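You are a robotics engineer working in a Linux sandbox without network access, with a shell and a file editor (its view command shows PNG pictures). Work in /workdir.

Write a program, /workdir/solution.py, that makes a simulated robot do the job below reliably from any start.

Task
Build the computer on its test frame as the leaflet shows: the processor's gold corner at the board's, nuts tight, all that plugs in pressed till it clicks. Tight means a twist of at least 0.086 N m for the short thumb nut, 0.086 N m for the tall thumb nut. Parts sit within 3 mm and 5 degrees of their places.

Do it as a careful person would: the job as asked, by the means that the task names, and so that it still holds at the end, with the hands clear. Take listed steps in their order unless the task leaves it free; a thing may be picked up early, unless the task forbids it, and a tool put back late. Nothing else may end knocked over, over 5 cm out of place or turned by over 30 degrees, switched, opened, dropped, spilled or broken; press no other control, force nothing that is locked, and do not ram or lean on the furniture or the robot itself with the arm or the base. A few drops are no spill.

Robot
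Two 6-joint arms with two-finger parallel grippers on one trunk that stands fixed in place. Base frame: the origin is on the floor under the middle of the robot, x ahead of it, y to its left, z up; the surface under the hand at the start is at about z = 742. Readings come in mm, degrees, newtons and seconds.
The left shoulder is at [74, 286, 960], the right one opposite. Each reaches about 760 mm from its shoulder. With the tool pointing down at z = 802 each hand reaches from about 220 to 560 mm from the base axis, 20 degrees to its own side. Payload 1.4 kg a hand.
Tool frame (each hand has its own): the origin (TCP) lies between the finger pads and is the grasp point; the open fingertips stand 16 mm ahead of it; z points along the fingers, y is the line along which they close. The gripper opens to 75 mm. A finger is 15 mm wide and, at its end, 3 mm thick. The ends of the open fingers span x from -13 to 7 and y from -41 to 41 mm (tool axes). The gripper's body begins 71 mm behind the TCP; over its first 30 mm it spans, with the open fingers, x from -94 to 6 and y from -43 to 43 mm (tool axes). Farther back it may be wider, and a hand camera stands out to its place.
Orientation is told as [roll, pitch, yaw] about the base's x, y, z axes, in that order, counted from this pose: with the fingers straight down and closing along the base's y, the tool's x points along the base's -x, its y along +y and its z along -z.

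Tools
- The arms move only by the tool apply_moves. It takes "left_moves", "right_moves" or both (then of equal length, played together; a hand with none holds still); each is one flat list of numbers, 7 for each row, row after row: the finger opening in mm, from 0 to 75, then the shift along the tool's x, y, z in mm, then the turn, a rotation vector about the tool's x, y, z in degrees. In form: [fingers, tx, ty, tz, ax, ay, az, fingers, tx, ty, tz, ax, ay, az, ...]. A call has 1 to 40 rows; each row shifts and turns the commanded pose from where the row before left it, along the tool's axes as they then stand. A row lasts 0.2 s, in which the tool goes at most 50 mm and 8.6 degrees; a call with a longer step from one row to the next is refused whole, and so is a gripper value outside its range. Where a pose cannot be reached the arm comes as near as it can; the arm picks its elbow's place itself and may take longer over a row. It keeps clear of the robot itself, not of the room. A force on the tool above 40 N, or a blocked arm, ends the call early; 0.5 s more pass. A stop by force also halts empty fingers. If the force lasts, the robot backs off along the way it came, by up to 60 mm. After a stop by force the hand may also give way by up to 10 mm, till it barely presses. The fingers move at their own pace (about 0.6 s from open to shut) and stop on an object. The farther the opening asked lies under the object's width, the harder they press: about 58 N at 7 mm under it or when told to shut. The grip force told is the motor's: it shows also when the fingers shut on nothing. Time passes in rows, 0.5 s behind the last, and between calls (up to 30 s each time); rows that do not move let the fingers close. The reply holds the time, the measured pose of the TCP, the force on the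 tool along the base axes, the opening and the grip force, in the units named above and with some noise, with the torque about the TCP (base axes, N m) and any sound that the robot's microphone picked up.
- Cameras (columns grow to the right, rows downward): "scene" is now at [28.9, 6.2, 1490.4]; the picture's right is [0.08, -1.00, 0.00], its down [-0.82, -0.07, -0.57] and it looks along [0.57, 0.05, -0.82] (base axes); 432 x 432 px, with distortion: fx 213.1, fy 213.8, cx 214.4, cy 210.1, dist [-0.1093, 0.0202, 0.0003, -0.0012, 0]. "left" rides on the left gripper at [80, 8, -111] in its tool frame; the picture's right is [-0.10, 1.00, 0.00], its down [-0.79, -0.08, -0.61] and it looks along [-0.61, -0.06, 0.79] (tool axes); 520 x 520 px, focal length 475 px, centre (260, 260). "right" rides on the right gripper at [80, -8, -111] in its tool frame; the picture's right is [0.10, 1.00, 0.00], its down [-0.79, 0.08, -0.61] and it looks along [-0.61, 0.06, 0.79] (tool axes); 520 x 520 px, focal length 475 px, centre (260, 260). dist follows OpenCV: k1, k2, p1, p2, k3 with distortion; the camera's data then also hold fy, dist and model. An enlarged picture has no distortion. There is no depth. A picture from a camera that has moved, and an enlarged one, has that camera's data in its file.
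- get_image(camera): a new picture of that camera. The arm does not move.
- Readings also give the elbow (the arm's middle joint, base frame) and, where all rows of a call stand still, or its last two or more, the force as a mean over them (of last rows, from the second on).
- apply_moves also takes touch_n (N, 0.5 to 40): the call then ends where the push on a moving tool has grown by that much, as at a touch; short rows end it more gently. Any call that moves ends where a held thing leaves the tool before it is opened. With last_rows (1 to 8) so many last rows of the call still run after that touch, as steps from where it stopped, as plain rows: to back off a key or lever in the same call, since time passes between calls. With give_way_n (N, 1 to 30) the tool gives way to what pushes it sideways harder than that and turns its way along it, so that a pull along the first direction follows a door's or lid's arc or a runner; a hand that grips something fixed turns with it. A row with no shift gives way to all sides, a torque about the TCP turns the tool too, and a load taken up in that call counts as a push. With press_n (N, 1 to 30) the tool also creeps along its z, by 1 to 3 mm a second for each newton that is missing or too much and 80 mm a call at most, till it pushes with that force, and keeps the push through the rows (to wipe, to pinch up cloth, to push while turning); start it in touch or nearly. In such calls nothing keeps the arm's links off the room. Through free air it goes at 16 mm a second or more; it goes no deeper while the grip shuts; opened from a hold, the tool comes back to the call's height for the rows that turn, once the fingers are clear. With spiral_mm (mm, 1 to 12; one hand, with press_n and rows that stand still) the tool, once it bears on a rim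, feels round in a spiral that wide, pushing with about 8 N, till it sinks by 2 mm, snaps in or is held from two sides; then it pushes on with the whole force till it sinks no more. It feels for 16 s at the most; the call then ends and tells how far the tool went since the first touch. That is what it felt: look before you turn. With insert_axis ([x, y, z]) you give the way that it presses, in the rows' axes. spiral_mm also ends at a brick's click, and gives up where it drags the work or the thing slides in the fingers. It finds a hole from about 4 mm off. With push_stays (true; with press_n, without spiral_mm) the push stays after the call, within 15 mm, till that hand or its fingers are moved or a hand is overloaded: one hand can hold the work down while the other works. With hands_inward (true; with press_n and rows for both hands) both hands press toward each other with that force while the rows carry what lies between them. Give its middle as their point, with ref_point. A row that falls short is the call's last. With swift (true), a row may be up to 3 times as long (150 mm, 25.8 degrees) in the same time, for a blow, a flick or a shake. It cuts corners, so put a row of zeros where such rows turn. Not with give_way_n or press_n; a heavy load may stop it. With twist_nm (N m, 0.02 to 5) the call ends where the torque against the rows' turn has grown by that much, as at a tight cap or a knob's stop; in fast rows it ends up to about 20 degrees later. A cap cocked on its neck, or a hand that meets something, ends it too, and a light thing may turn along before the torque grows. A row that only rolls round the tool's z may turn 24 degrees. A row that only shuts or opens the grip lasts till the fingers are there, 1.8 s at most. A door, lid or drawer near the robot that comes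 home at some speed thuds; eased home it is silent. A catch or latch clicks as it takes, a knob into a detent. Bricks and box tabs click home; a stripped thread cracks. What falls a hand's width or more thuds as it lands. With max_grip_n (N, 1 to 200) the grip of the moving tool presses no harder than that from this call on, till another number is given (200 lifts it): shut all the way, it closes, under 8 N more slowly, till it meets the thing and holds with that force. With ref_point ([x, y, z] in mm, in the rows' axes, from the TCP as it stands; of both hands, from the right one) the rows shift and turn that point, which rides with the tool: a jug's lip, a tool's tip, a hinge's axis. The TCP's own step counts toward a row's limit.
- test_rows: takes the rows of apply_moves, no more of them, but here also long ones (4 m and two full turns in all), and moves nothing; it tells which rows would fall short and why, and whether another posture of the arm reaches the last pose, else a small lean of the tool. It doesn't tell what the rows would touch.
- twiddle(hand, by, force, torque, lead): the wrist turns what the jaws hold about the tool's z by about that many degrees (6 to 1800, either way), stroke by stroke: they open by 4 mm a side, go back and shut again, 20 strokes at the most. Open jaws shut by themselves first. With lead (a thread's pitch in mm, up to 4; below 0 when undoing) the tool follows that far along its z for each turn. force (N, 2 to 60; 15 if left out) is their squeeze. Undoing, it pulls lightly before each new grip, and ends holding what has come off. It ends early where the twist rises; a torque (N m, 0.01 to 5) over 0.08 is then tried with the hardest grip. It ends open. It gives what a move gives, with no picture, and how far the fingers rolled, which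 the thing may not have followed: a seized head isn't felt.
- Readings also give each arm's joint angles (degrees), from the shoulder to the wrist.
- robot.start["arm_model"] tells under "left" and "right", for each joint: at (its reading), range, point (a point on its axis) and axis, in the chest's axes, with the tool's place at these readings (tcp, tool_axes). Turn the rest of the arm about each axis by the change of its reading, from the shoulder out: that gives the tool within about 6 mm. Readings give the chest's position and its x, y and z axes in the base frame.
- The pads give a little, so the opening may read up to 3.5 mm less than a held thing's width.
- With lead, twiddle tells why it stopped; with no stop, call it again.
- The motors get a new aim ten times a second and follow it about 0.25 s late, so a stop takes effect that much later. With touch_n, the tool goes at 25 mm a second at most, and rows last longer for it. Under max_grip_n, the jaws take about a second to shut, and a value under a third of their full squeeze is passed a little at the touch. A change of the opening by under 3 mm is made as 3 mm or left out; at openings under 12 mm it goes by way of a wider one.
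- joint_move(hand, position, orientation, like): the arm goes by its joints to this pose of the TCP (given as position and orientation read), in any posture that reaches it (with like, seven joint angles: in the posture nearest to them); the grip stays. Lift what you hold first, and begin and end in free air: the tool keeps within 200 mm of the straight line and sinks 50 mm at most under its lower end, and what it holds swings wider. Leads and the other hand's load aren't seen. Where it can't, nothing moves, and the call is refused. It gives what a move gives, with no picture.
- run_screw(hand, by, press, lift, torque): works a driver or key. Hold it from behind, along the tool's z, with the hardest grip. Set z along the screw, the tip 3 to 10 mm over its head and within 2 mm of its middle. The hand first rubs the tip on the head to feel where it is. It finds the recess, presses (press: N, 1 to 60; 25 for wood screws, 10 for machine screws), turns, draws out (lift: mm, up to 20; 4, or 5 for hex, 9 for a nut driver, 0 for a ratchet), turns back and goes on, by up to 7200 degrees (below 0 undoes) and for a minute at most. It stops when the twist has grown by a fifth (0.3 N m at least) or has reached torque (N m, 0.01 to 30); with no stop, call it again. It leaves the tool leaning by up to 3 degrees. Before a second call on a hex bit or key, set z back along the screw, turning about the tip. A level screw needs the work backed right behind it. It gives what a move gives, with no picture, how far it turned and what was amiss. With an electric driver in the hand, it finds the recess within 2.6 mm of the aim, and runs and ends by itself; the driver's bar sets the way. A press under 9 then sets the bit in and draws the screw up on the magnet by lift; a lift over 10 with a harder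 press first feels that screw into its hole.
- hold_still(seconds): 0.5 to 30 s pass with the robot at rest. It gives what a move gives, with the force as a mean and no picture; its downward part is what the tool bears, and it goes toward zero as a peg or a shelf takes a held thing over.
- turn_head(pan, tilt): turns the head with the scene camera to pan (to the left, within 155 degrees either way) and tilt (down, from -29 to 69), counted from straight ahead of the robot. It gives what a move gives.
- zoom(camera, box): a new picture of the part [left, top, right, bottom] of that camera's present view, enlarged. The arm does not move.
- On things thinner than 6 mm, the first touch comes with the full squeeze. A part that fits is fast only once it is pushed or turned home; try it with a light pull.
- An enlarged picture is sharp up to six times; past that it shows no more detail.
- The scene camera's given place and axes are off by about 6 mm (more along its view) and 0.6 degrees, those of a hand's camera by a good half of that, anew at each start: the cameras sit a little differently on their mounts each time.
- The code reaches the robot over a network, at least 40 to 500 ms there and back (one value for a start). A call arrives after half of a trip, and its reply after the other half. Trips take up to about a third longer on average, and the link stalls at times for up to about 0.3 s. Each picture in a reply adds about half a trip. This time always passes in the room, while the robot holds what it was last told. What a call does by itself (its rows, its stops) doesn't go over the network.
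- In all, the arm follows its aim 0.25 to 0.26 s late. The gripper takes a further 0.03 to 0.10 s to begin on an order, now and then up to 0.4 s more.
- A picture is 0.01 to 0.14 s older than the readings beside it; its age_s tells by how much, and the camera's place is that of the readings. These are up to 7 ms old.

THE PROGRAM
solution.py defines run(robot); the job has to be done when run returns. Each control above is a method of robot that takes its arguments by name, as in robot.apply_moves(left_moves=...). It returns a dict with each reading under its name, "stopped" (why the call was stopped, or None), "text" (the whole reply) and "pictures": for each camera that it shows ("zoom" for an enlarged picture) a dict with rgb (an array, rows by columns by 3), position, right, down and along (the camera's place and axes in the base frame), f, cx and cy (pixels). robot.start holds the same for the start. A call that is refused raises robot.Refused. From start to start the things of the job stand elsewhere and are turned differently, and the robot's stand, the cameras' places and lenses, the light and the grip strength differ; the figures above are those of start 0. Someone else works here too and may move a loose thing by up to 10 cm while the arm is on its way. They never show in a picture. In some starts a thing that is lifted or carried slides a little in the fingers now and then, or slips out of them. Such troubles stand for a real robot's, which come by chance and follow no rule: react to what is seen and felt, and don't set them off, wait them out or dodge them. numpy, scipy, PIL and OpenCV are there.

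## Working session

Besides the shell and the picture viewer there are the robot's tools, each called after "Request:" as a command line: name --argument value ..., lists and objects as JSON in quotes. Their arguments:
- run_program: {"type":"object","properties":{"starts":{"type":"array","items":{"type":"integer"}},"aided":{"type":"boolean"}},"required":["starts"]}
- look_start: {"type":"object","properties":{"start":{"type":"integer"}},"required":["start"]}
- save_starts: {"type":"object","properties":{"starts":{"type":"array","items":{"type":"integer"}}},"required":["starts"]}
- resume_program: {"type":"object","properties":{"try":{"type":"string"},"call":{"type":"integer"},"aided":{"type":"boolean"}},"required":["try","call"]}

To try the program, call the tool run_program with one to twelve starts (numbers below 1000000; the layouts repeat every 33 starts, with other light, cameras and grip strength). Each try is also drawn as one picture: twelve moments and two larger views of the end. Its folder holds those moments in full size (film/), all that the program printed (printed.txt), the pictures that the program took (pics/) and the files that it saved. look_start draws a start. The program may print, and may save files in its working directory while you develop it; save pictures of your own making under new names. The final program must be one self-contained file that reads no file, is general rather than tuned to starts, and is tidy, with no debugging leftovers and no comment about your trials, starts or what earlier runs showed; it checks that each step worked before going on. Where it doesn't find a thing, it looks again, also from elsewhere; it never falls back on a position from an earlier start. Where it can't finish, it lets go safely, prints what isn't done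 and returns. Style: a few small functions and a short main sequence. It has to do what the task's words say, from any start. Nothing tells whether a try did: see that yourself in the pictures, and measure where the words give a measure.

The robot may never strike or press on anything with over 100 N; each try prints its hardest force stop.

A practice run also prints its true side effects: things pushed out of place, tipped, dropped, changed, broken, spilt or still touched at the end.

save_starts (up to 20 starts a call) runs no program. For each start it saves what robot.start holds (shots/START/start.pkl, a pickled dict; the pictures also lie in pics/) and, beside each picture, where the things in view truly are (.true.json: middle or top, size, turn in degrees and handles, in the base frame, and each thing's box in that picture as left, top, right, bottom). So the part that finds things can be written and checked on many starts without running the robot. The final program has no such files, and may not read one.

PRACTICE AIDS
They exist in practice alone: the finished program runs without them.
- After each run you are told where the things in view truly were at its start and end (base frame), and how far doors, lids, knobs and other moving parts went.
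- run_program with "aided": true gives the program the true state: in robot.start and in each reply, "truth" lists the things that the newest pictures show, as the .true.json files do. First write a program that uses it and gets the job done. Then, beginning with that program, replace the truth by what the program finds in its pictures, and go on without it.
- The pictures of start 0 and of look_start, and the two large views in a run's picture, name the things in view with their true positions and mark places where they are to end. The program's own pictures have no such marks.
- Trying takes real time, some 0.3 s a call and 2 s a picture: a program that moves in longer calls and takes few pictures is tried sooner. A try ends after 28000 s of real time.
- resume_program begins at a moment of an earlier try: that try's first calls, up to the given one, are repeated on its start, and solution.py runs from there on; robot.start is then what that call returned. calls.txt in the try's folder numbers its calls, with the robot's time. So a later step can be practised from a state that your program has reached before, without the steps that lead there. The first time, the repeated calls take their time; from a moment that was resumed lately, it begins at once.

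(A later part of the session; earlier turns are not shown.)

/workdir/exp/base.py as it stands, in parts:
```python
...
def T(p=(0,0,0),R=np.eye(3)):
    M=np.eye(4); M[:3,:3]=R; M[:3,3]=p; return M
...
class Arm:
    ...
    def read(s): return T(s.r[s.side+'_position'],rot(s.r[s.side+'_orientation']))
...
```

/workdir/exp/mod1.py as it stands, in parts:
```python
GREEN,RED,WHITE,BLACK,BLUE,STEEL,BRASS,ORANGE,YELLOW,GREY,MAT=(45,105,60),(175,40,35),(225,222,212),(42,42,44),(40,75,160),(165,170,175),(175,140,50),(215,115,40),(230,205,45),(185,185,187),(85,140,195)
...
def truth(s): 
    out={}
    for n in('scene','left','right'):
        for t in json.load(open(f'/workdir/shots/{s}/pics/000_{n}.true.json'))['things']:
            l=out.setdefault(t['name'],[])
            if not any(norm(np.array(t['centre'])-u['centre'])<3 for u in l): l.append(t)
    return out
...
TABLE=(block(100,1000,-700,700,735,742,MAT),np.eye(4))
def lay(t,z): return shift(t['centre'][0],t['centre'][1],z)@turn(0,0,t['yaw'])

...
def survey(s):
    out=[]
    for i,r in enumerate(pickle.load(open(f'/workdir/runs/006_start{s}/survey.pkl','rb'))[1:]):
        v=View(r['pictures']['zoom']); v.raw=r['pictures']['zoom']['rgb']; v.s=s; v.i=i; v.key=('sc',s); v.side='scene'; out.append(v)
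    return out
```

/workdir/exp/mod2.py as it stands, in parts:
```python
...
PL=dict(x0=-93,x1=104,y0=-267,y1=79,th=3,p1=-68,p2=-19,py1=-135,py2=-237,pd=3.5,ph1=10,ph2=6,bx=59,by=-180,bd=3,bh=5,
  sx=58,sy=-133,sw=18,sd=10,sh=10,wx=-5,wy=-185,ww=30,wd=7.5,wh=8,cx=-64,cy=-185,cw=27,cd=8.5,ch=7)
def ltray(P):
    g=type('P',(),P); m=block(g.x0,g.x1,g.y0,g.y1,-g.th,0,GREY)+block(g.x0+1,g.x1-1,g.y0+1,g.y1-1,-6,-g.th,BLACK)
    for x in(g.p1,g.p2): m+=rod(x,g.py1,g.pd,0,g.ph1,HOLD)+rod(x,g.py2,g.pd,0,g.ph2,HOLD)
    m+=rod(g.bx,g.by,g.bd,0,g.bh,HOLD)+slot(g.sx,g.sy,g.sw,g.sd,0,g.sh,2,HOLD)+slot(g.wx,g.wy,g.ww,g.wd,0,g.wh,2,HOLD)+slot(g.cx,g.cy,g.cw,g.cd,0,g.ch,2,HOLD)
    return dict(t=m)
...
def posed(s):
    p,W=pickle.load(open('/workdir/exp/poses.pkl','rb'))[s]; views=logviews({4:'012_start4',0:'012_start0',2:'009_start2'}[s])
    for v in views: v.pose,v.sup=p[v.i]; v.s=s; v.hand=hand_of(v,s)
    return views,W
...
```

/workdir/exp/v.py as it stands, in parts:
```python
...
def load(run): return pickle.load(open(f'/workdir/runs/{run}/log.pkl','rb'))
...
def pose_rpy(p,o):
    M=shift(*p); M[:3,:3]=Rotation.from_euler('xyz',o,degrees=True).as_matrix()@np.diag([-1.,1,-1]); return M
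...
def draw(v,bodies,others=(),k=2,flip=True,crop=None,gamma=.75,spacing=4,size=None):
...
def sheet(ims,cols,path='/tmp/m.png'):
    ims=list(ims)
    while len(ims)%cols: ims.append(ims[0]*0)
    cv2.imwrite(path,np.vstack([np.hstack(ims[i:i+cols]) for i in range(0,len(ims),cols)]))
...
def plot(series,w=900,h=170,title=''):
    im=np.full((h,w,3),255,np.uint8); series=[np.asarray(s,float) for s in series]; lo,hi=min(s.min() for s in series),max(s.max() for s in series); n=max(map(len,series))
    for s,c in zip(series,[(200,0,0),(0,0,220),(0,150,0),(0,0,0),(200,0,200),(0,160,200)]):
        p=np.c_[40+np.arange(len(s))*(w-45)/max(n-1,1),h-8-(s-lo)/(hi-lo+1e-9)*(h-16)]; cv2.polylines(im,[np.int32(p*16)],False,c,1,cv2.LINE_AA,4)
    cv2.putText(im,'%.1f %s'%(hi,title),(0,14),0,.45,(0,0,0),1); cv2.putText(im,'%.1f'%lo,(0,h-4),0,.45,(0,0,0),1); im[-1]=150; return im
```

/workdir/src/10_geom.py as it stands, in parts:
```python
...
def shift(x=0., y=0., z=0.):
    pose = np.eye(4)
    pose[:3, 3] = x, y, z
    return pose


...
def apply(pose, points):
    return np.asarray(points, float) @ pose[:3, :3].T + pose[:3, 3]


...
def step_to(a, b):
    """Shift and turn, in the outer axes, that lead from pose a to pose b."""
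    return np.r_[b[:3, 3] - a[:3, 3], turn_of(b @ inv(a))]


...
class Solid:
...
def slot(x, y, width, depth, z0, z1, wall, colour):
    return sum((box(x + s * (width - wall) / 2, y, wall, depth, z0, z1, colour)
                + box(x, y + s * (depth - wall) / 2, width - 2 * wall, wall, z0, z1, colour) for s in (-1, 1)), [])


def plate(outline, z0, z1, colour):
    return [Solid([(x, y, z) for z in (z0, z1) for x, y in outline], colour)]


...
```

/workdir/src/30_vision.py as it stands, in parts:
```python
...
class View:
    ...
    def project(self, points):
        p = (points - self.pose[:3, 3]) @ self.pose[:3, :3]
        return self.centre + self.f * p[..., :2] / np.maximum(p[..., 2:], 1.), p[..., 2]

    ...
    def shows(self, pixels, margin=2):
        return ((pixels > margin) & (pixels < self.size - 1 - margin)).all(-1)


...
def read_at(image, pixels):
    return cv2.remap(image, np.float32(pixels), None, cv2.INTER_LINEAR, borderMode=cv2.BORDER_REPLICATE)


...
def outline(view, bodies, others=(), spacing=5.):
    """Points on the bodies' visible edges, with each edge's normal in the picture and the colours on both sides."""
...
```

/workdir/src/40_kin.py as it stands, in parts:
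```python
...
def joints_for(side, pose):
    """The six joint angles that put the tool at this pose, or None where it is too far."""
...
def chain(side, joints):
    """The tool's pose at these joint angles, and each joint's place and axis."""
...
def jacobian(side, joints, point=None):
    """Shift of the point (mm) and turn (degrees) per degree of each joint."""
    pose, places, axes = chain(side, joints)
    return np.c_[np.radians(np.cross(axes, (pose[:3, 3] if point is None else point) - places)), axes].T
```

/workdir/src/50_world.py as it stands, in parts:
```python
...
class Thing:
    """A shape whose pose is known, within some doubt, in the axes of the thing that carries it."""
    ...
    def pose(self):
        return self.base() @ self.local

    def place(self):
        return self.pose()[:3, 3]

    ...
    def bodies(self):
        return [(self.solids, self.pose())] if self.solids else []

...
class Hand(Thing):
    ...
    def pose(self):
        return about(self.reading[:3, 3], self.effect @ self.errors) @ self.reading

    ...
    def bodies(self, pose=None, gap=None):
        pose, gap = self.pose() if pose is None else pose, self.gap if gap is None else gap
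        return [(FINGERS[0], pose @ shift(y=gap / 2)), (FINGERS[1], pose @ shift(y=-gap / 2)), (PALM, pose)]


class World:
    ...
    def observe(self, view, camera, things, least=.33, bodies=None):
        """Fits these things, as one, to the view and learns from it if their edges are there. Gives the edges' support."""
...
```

View /tmp/m.png

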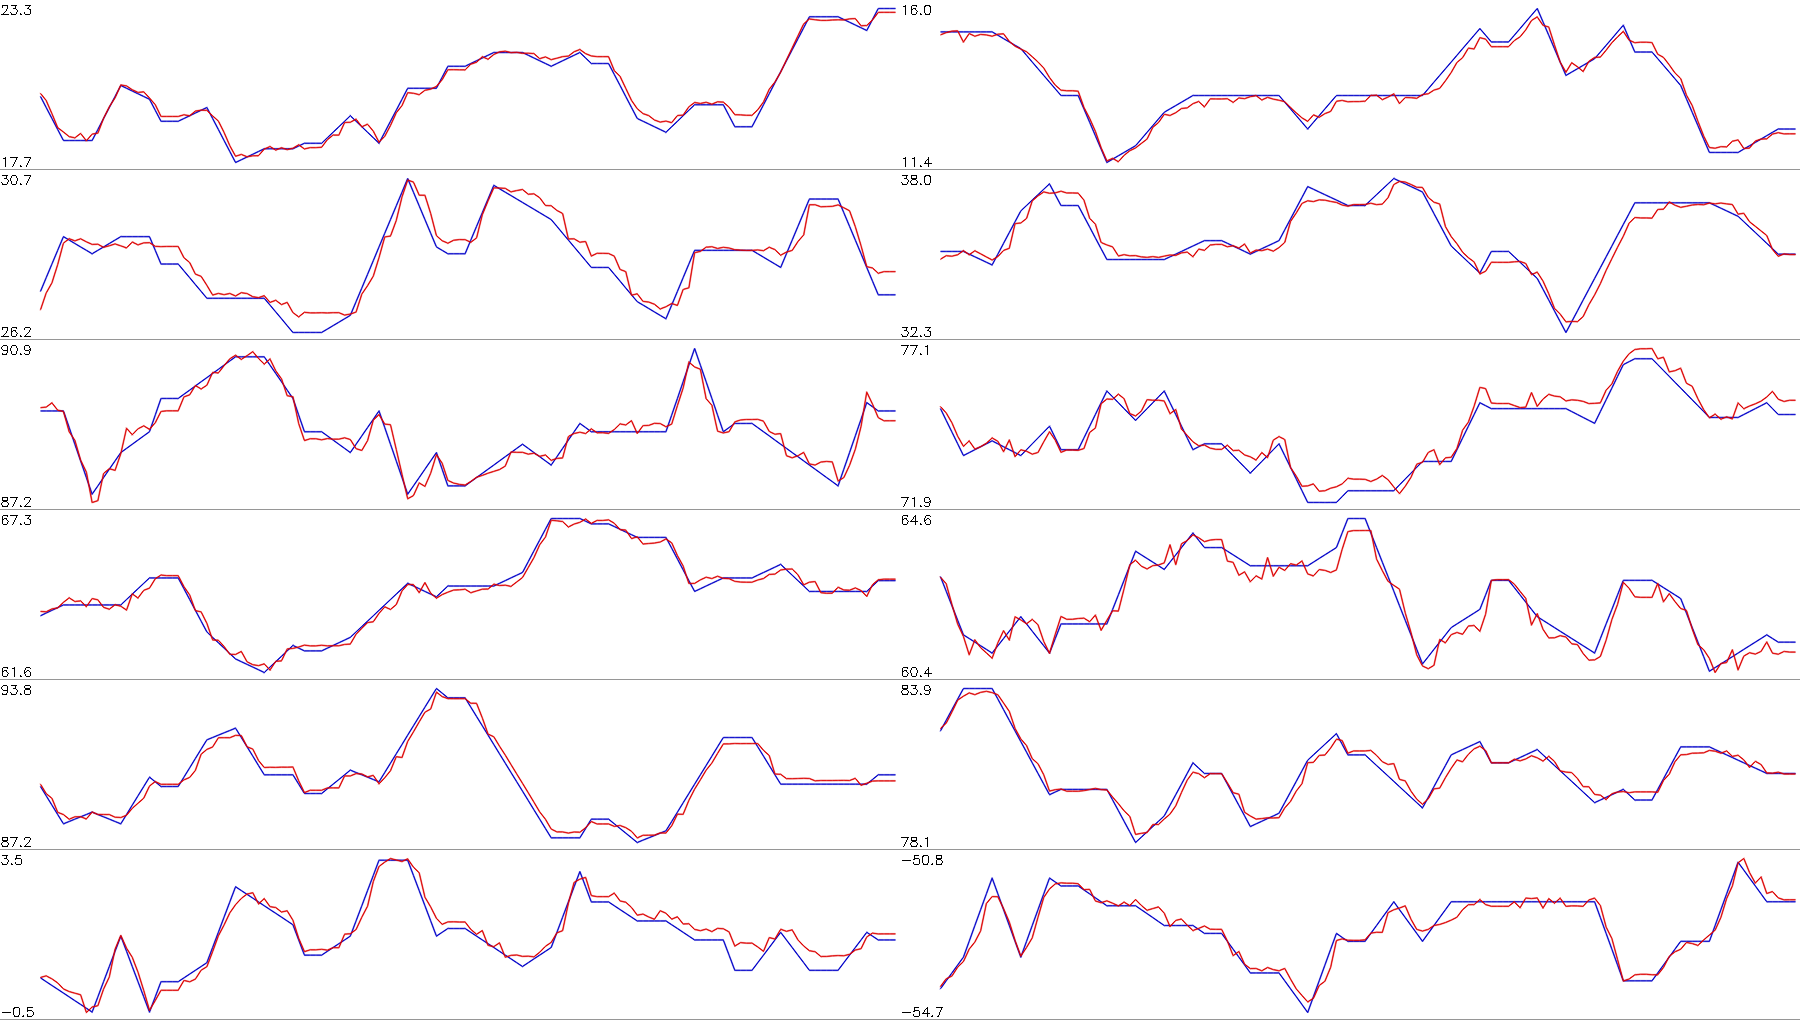

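```bash
cd /workdir; cat > /tmp/a.py <<'E'
exec(open('exp/v.py').read())
from scipy.optimize import minimize
L=load('013_start0')
for side in SIDE:
    d=np.load('/tmp/f_%s.npz'%side); A,Q=d['A'][1:151],d['Q'][1:151]
    P=np.array([e['r'][side+'_position'] for e in L[:184]]); C=np.array([e['cmds'][side][:3,3] for e in L[:184]])
    print(side,'plain err sd',(P-C)[1:151].std(0),'step err sd',np.diff((P-C)[1:151],axis=0).std(0))
    pred=Q.copy()
    for j in range(6):
        def f(p,out=False):
            b,g,k=p; e=A[1:,j]+g-Q[:-1,j]; y=Q[:-1,j]+np.sign(e)*np.maximum(abs(e)-b,0)+k*np.clip(e,-b,b)
            return y if out else ((y-Q[1:,j])**2).mean()**.5
        r=minimize(f,[.3,0,.2],method='Nelder-Mead'); print(j,r.x,round(r.fun,3)); pred[1:,j]=f(r.x,True)
    E=np.array([chain(side,a)[0][:3,3]-chain(side,b)[0][:3,3] for a,b in zip(pred,Q)]); print('resid',E.std(0))
    print((P-C)[151:184].T.round(1))
    i=[k for k in range(1,151) if (k-1)%25>=22]; print('still',np.abs(P[i]-P[np.array(i)-1]).max(0))
E
python /tmp/a.py
```

```text
left plain err sd [0.88 1.12 1.66] step err sd [0.65 0.7  0.91]
0 [0.26 0.1  0.36] 0.098
1 [0.43 0.07 0.11] 0.13
2 [ 0.19 -0.04  0.32] 0.153
3 [ 0.24 -0.01  0.32] 0.122
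4 [ 0.34 -0.01  0.18] 0.108
5 [0.61 0.12 0.46] 0.126
resid [0.56 0.6  0.6 ]
[[ 0.2 -0.3 -0.8  0.1 -0.1  0.1 -0.2  0.6  0.5 -0.3 -0.1 -2.  -0.2 -0.1 -0.7  1.   0.9  1.  -0.1  0.7 -0.6  0.5 -0.3  1.1 -0.2  0.5 -0.2  0.   1.   1.1  1.4  1.3  1.9]
 [-1.8 -1.2 -0.8 -1.1 -1.4 -0.9 -0.8 -1.4 -1.2 -1.1 -1.4 -0.9 -1.4 -0.8 -1.3 -1.  -1.4 -1.5 -1.  -1.2 -1.9 -1.3 -0.8 -0.8 -0.5 -0.9 -1.1 -0.9 -1.2 -1.3 -1.6 -1.  -2.4]
 [-1.1  0.5  0.   1.3  1.7  1.8  2.1  2.6  3.3  3.   3.6 -2.7  0.1  0.9  1.9  3.3  2.4  2.6  2.5  2.7  3.   3.1 -3.4  0.1  0.7  2.1  3.   3.3  2.9  3.6  3.3  3.2  2.9]]
still [0.2 0.1 0.2]
right plain err sd [0.79 1.15 1.97] step err sd [0.66 0.7  1.04]
0 [ 0.34 -0.04  0.44] 0.095
1 [ 0.58 -0.04  0.32] 0.129
2 [0.72 0.17 0.52] 0.198
3 [ 1.43 -0.13  0.68] 0.206
4 [ 0.6  -0.01  0.46] 0.114
5 [ 0.46 -0.01  0.5 ] 0.11
resid [0.53 0.63 0.68]
[[-1.9 -1.4 -0.9 -1.3 -0.4 -0.7  0.2  0.4  0.4 -0.4  0.3 -1.7  0.2  0.8  0.2  0.4  1.1  0.3  0.9  0.8  0.9  0.7 -1.2 -0.3 -0.1  0.5  0.6  1.3  1.   1.   1.   0.8  0.9]
 [-0.9 -0.9 -0.3 -0.5 -0.7 -0.4 -0.2 -0.1 -0.2 -0.4 -0.2 -0.9  0.4  0.9  0.4 -0.1  0.3 -0.1  0.7  0.6  0.5  0.3 -0.3  0.5  0.8  0.5  0.6  1.3  1.3  1.5  0.1  0.4  0.5]
 [-4.1 -2.2 -0.9 -1.  -0.3  0.1  1.2  2.   1.7  1.6  2.5 -4.  -0.1  1.6  1.1  2.6  3.8  2.5  3.1  2.5  2.5  3.5 -6.4 -1.7 -0.9  0.4  2.   3.4  3.4  3.8  3.7  3.5  3.6]]
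still [0.1 1.3 0.9]
```

```bash
cd /workdir
cat > /tmp/a.py <<'E'
exec(open('exp/v.py').read()); exec(open('exp/mod1.py').read())
for s in range(20):
    t=truth(s); f=t['test frame'][0]; b=t['main board'][0]; F=lay(f,749)
    pts=dict(bl=(-113.7,80),fr=(6.5,-72.3),sb=(-26.6,38),sf=(-26.6,-52),pl=(-144,100),pr=(144,100),gpu=(-117,-3),psu=(128,5),usb=(102,-97),cpu=(-26.6,-7))
    print(s,f['centre'][:2],f['yaw'],'b',b['centre'][:2],' '.join('%s %d/%d'%(k,*[norm(apply(F,[*p,0])[:2]-[60,300*g]) for g in(1,-1)]) for k,p in pts.items()))
# stiffness fit
for run in('013_start0','011_start4'):
  for side in SIDE:
    X_,Y_=[],[]
    for e in load(run):
        if e['name']!='apply_moves' or 'reach' in e['r']['text'] or e['r']['stopped']: continue
        c=e['cmds'][side] if 'cmds' in e else e['cmd'] if e['side']==side else None
        if c is None: continue
        r=e['r']; P=pose_rpy(r[side+'_position'],r[side+'_orientation']); q=joints_for(side,P); a=joints_for(side,c)
        if a is None or q is None: continue
        J=jacobian(side,q); J=np.r_[np.degrees(J[:3])/1000,J[3:]]
        X_.append(np.radians(a-q)); Y_.append(-J.T@np.r_[r[side+'_contact_force'],r[side+'_wrist_torque']])
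    X_,Y_=np.array(X_),np.array(Y_)
    if len(X_)>8: print(run,side,len(X_),[np.polyfit(X_[:,j],Y_[:,j],1).round(2) for j in range(6)],np.degrees(X_.std(0)))
E
python /tmp/a.py
```

```text
0 [434.0, 8.0] -88.0 b [531.0, 303.0] bl 483/618 fr 426/424 sb 488/530 sf 417/462 pl 490/653 pr 645/507 gpu 406/561 psu 568/423 usb 486/346 cpu 452/495
1 [458.0, -1.0] 3.0 b [510.0, 252.0] bl 360/466 fr 552/467 sb 454/499 sf 515/447 pl 324/463 pr 570/673 gpu 418/403 psu 599/610 usb 639/545 cpu 483/471
2 [429.0, 19.0] 83.0 b [428.0, 312.0] bl 472/350 fr 524/543 sb 446/442 sf 522/506 pl 482/314 pr 313/554 gpu 534/411 psu 409/586 usb 514/628 cpu 483/473
3 [549.0, -93.0] -86.0 b [569.0, 205.0] bl 624/648 fr 581/460 sb 638/575 sf 571/492 pl 627/680 pr 799/602 gpu 552/577 psu 723/509 usb 641/411 cpu 604/533
4 [582.0, 9.0] -86.0 b [636.0, 289.0] bl 618/732 fr 542/539 sb 616/652 sf 539/573 pl 627/765 pr 762/654 gpu 539/664 psu 679/565 usb 588/476 cpu 577/612
5 [549.0, -79.0] -91.0 b [572.0, 195.0] bl 630/661 fr 566/469 sb 634/582 sf 561/503 pl 637/694 pr 786/591 gpu 553/593 psu 706/500 usb 618/408 cpu 597/542
6 [462.0, -139.0] -1.0 b [515.0, 203.0] bl 459/378 fr 653/416 sb 549/425 sf 617/390 pl 425/370 pr 645/605 gpu 524/326 psu 686/554 usb 735/506 cpu 582/405
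7 [552.0, 3.0] -90.0 b [576.0, 278.0] bl 600/707 fr 517/513 sb 594/624 sf 516/549 pl 611/741 pr 738/612 gpu 521/644 psu 653/526 usb 561/443 cpu 555/586
8 [448.0, -21.0] -5.0 b [573.0, 269.0] bl 364/463 fr 552/439 sb 460/484 sf 514/424 pl 328/466 pr 588/652 gpu 414/394 psu 610/583 usb 642/511 cpu 486/453
9 [512.0, 2.0] -92.0 b [618.0, 293.0] bl 567/676 fr 484/482 sb 561/589 sf 483/519 pl 578/711 pr 705/568 gpu 487/617 psu 621/484 usb 529/406 cpu 521/554
10 [558.0, 152.0] -88.0 b [618.0, 433.0] bl 574/807 fr 453/614 sb 548/718 sf 461/652 pl 592/843 pr 668/678 gpu 491/751 psu 577/602 usb 477/532 cpu 504/684
11 [558.0, -45.0] -91.0 b [617.0, 275.0] bl 624/686 fr 551/493 sb 624/605 sf 547/528 pl 633/719 pr 771/605 gpu 546/620 psu 688/516 usb 598/428 cpu 585/566
12 [484.0, 10.0] 0.0 b [569.0, 239.0] bl 374/498 fr 562/491 sb 470/528 sf 524/473 pl 338/496 pr 598/700 gpu 424/434 psu 621/635 usb 653/567 cpu 496/499
13 [431.0, -15.0] 2.0 b [510.0, 252.0] bl 349/441 fr 542/435 sb 441/470 sf 505/416 pl 313/440 pr 552/643 gpu 410/376 psu 584/579 usb 627/513 cpu 472/442
14 [528.0, -42.0] -180.0 b [584.0, 281.0] bl 718/608 fr 534/567 sb 623/541 sf 573/583 pl 754/632 pr 548/360 gpu 676/640 psu 485/423 usb 440/509 cpu 597/561
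15 [508.0, 56.0] -8.0 b [584.0, 315.0] bl 377/568 fr 545/527 sb 472/583 sf 506/516 pl 342/572 pr 626/744 gpu 404/496 psu 630/669 usb 642/589 cpu 487/549
16 [435.0, 15.0] 160.0 b [510.0, 302.0] bl 604/496 fr 448/550 sb 508/471 sf 484/548 pl 640/506 pr 388/339 gpu 583/559 psu 352/435 usb 350/540 cpu 494/509
17 [570.0, 65.0] -92.0 b [610.0, 352.0] bl 606/761 fr 498/567 sb 587/673 sf 503/604 pl 622/796 pr 715/642 gpu 524/702 psu 626/562 usb 528/488 cpu 545/638
18 [419.0, -38.0] -90.0 b [473.0, 238.0] bl 492/577 fr 448/384 sb 504/490 sf 437/421 pl 498/612 pr 665/473 gpu 419/519 psu 591/387 usb 512/306 cpu 469/455
19 [543.0, -94.0] 88.0 b [576.0, 203.0] bl 643/410 fr 678/593 sb 610/479 sf 680/562 pl 654/383 pr 459/524 gpu 702/490 psu 550/586 usb 654/658 cpu 645/520
013_start0 left 211 [array([75.47,  0.13]), array([27.64,  0.09]), array([46.57,  0.14]), array([14.59,  0.18]), array([9.89, 0.02]), array([ 4.57, -0.  ])] [0.36 0.34 0.23 0.57 0.35 0.33]
013_start0 right 211 [array([64.24,  0.02]), array([11.91, -0.  ]), array([2.87, 0.02]), array([33.72,  0.04]), array([ 3.23, -0.01]), array([4.08, 0.01])] [0.35 0.31 0.29 0.53 0.33 0.25]
011_start4 left 97 [array([30.6 , -0.02]), array([1.14, 0.01]), array([128.99,  -0.75]), array([-86.87,  -0.71]), array([-16.95,   0.07]), array([10.13,  0.03])] [0.12 0.2  0.22 0.21 0.04 0.17]
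011_start4 right 11 [array([77.69, -0.12]), array([118.13,  -0.7 ]), array([98.33, -1.01]), array([13.2 , -0.39]), array([10.9 , -0.04]), array([14.63,  0.03])] [0.81 0.86 1.81 8.61 2.69 0.37]
```

```bash
cd /workdir; cat > /tmp/a.py <<'E'
exec(open('exp/v.py').read()); exec(open('exp/mod1.py').read()); exec(open('exp/mod2.py').read())
print([ (truth(s)['test frame'][0]['foot_top_z'][0]) for s in range(20)])
out={}
for s in range(12):
    tr=truth(s); w=World(); vs=survey(s); cam=Thing(w,'cam',None,None,vs[0].told,(5,5,8,.6,.6,.6)); Thing(w,'table',TABLE[0])
    fr=Thing(w,'frame',FRAME,None,lay(tr['test frame'][0],749),(.5,.5,1,.01,.01,.3)); lt=Thing(w,'ltray',ltray(PL)['t'],None,lay(tr['main board'][0],748),(.5,.5,.1,.01,.01,.3))
    bd=Thing(w,'board',BOARD,lt,shift(0,0,15.7),(.01,)*6)
    for rep in range(2):
      for v in vs:
        for th in([bd,lt],[fr]):
            v.pose=cam.pose()
            if len(outline(v,[b for t in th for b in t.bodies()])[0])>200: w.observe(v,cam,th)
    out[s]=cam.pose()
    Xg,Yg=np.meshgrid(np.arange(-650,650,1.),np.arange(900,150,-1.)); P=np.stack([Yg,-Xg,Xg*0+742],-1); can=np.zeros(Xg.shape+(3,),np.uint8)
    for v in vs:
        v.pose=cam.pose(); u,d=v.project(P); m=v.shows(u,0); can[m]=read_at(v.raw,u)[m]
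    f=np.float32(can); b=(f[...,2]>1.35*f[...,0]+5)&(f[...,1]>1.2*f[...,0])
    n,lab,st,_=cv2.connectedComponentsWithStats(cv2.morphologyEx(np.uint8(b),cv2.MORPH_OPEN,np.ones((3,3)))); m=lab==1+st[1:,4].argmax()
    r=cv2.minAreaRect(np.float32(P[m][:,:2])); y=P[m][:,1]; x=P[m][:,0]
    L=lt.place(); print(s,np.round(r[0]),np.round(r[1]),round(r[2],1),'front',x.min(),'left',y.max(),'right',y.min(),'back',x.max(),'board rel',(L[0]-x.min()).round(),(L[1]-y.max()).round(),'frame',(fr.place()[:2]-[x.min(),y.max()]).round(),'mat',np.median(can[m],0),step_to(vs[0].told,cam.pose()))
    cv2.imwrite('/tmp/mos%d.png'%s,can[...,::-1])
pickle.dump(out,open('exp/scam.pkl','wb'))
sheet([cv2.resize(cv2.imread('/tmp/mos%d.png'%s),None,fx=.5,fy=.5,interpolation=cv2.INTER_AREA) for s in range(3,12)],3)
E
rm /tmp/m.png; python /tmp/a.py
```

```text
[742.0, 742.0, 742.0, 742.0, 742.0, 742.0, 742.0, 742.0, 742.0, 742.0, 742.0, 742.0, 742.0, 742.0, 742.0, 742.0, 742.0, 742.0, 742.0, 742.0]
0 [480.  22.] [843. 557.] 90.0 front 201.0 left 444.0 right -399.0 back 758.0 board rel 330.0 -142.0 frame [ 233. -435.] mat [ 52.  99. 145.] [ 1.63 -0.12  1.22 -0.2   0.36  0.1 ]
1 [480. -29.] [555. 839.] 0.1 front 202.0 left 390.0 right -449.0 back 757.0 board rel 308.0 -137.0 frame [ 256. -392.] mat [ 69. 120. 160.] [-0.14 -0.99 -5.31  0.26  0.11  0.02]
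2 [448. 101.] [643. 519.] 89.6 front 189.0 left 424.0 right -221.0 back 707.0 board rel 239.0 -112.0 frame [ 240. -405.] mat [ 81. 135. 179.] [-0.27 -4.38  4.11 -0.17 -0.34 -0.26]
3 [498. -88.] [820. 488.] 89.7 front 253.0 left 323.0 right -497.0 back 741.0 board rel 316.0 -118.0 frame [ 296. -416.] mat [ 95. 155. 193.] [-2.22  2.   -1.95  0.56 -0.08  0.05]
4 [515.  11.] [426. 823.] 0.0 front 302.0 left 423.0 right -400.0 back 728.0 board rel 334.0 -135.0 frame [ 280. -413.] mat [ 86. 143. 182.] [-4.56 -6.1   8.75  0.42  0.19  0.09]
5 [512. -78.] [841. 522.] 89.8 front 250.0 left 343.0 right -498.0 back 773.0 board rel 322.0 -148.0 frame [ 299. -422.] mat [ 74. 133. 179.] [ 5.32 -0.45  3.48 -0.1   0.2  -0.1 ]
6 [464.  -3.] [664. 525.] 89.8 front 202.0 left 329.0 right -336.0 back 726.0 board rel 313.0 -126.0 frame [ 260. -468.] mat [ 75. 123. 160.] [ 2.04 -6.94 -3.42 -0.13  0.3   0.03]
7 [526.  12.] [823. 549.] 90.0 front 251.0 left 423.0 right -400.0 back 800.0 board rel 325.0 -145.0 frame [ 301. -420.] mat [ 75. 124. 166.] [ 0.55 -1.86 -0.24 -0.16  0.71 -0.02]
8 [491. -37.] [476. 821.] 0.1 front 252.0 left 373.0 right -448.0 back 729.0 board rel 321.0 -104.0 frame [ 196. -394.] mat [ 80. 139. 173.] [-0.23  1.76 14.88 -0.23  0.19  0.58]
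9 [567.  17.] [834. 530.] 90.0 front 302.0 left 434.0 right -400.0 back 832.0 board rel 316.0 -142.0 frame [ 210. -431.] mat [ 75. 122. 169.] [ 0.88  1.26  9.65  0.29 -0.43 -0.44]
10 [550. 162.] [822. 498.] 89.9 front 301.0 left 573.0 right -249.0 back 799.0 board rel 317.0 -140.0 frame [ 257. -421.] mat [ 65. 115. 154.] [ 1.31 -1.94 -1.95  0.38 -0.04  0.14]
11 [546. -38.] [821. 487.] 90.0 front 302.0 left 372.0 right -449.0 back 789.0 board rel 315.0 -97.0 frame [ 256. -417.] mat [ 96. 147. 184.] [-1.64 -1.4   4.46 -0.03  0.11  0.26]
```

View /tmp/m.png

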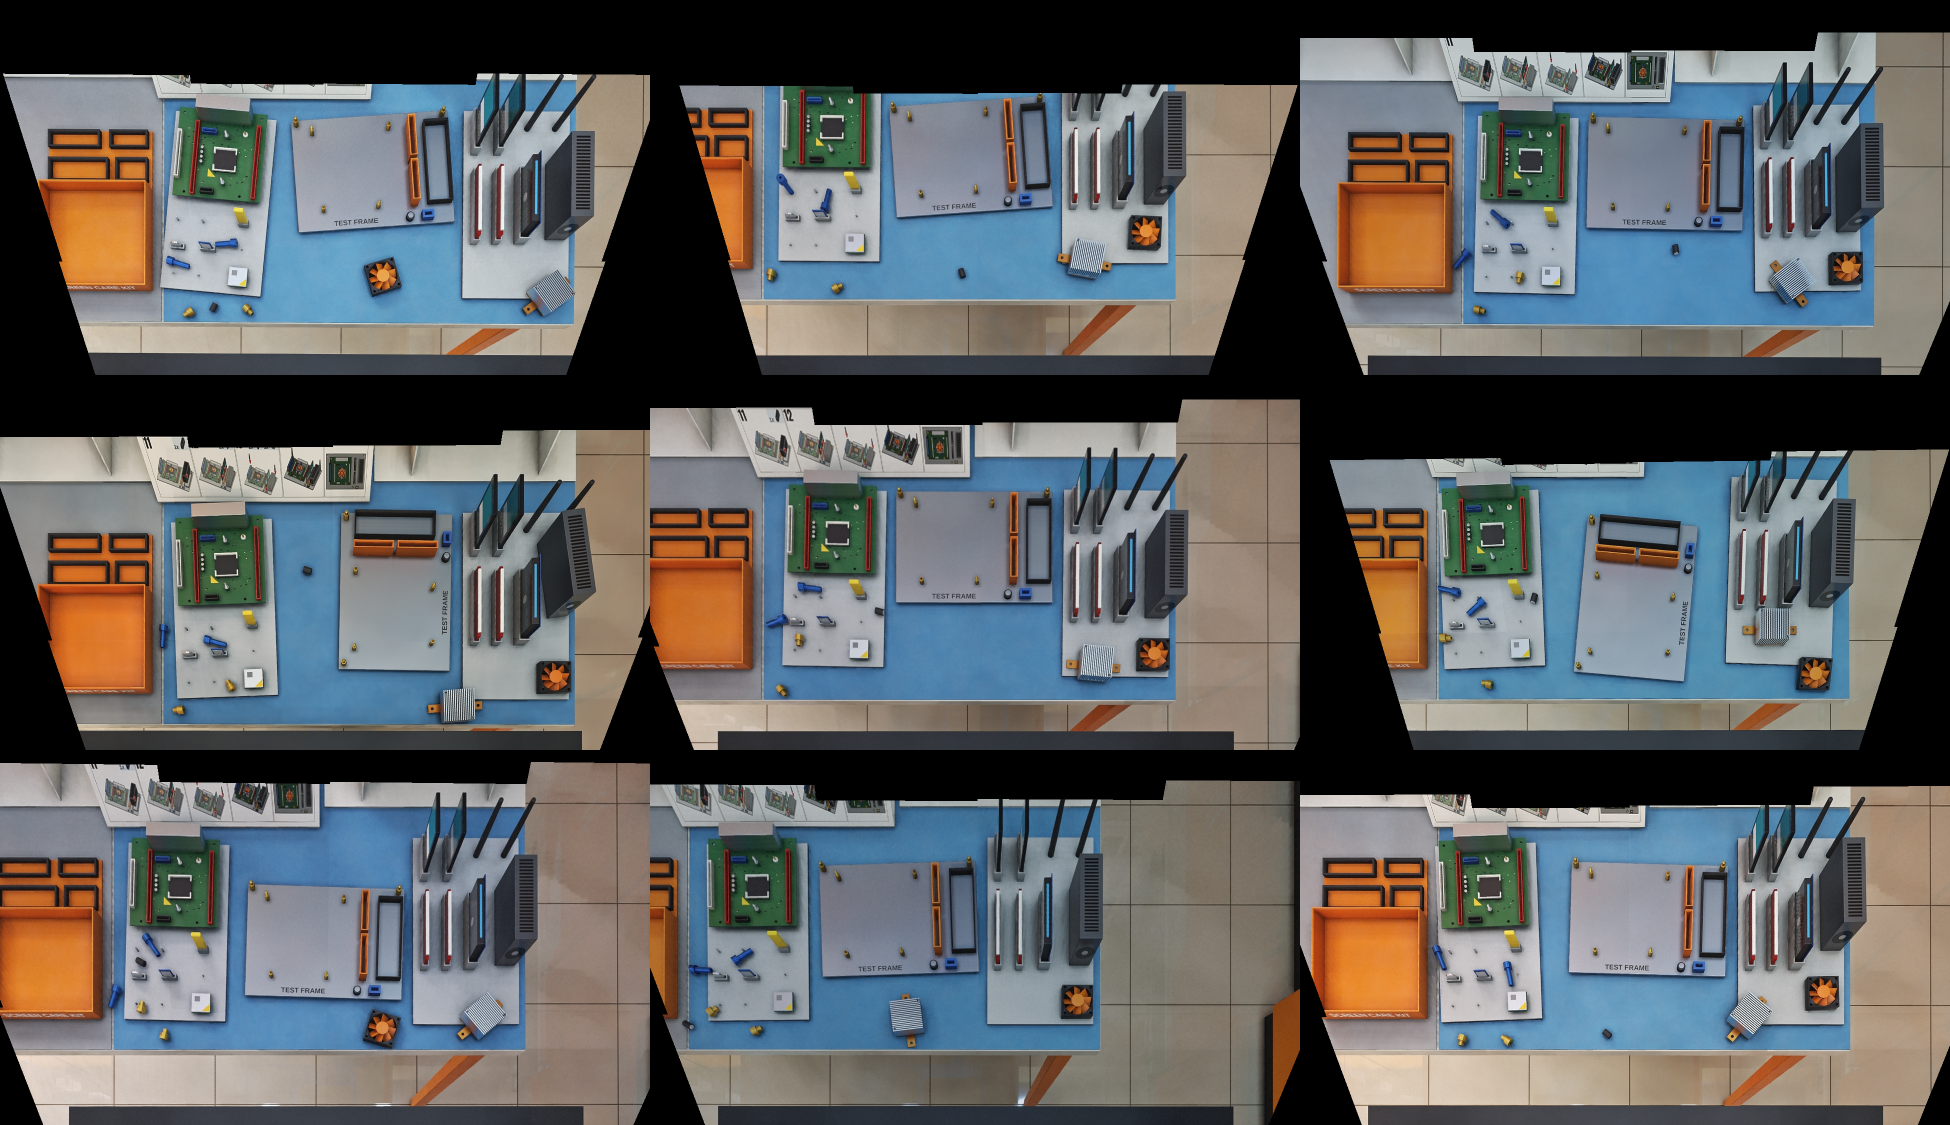

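```bash
cd /workdir; cat > /tmp/a.py <<'E'
exec(open('exp/v.py').read()); exec(open('exp/mod1.py').read()); exec(open('exp/mod2.py').read())
ims=[]
for s,(xf,yl) in((0,(201,423)),(4,(302,423)),(2,(150,423))):
    views,W=posed(s); O=shift(xf,yl,742)
    M=[(slot(164,120,200,200,0,55,3,ORANGE)+plate([(445,-415),(445,30),(480,30),(480,-415)],0,3,GREY)+[Solid([(x,y,z) for y in(-410,25) for x,z in((455,3),(600,3),(600,250))],GREY)],O)]
    sc=[]
    for v in views:
        if v.zoomed: continue
        p=apply(O,[[164,20,50],[470,-200,50]]); u,d=v.project(p); sc.append(((v.shows(u,40)&(d>50))*(1-abs(u-260).max(1)/400),v))
    for k in(0,1):
        for c,v in sorted(sc,key=lambda t:-t[0][k])[:2 if s!=4 else 1]:
            if c[k]>0: ims.append(draw(v,M,k=.9))
sheet(ims[:8],4)
E
rm /tmp/m.png; python /tmp/a.py
```

```text
(no output)
```

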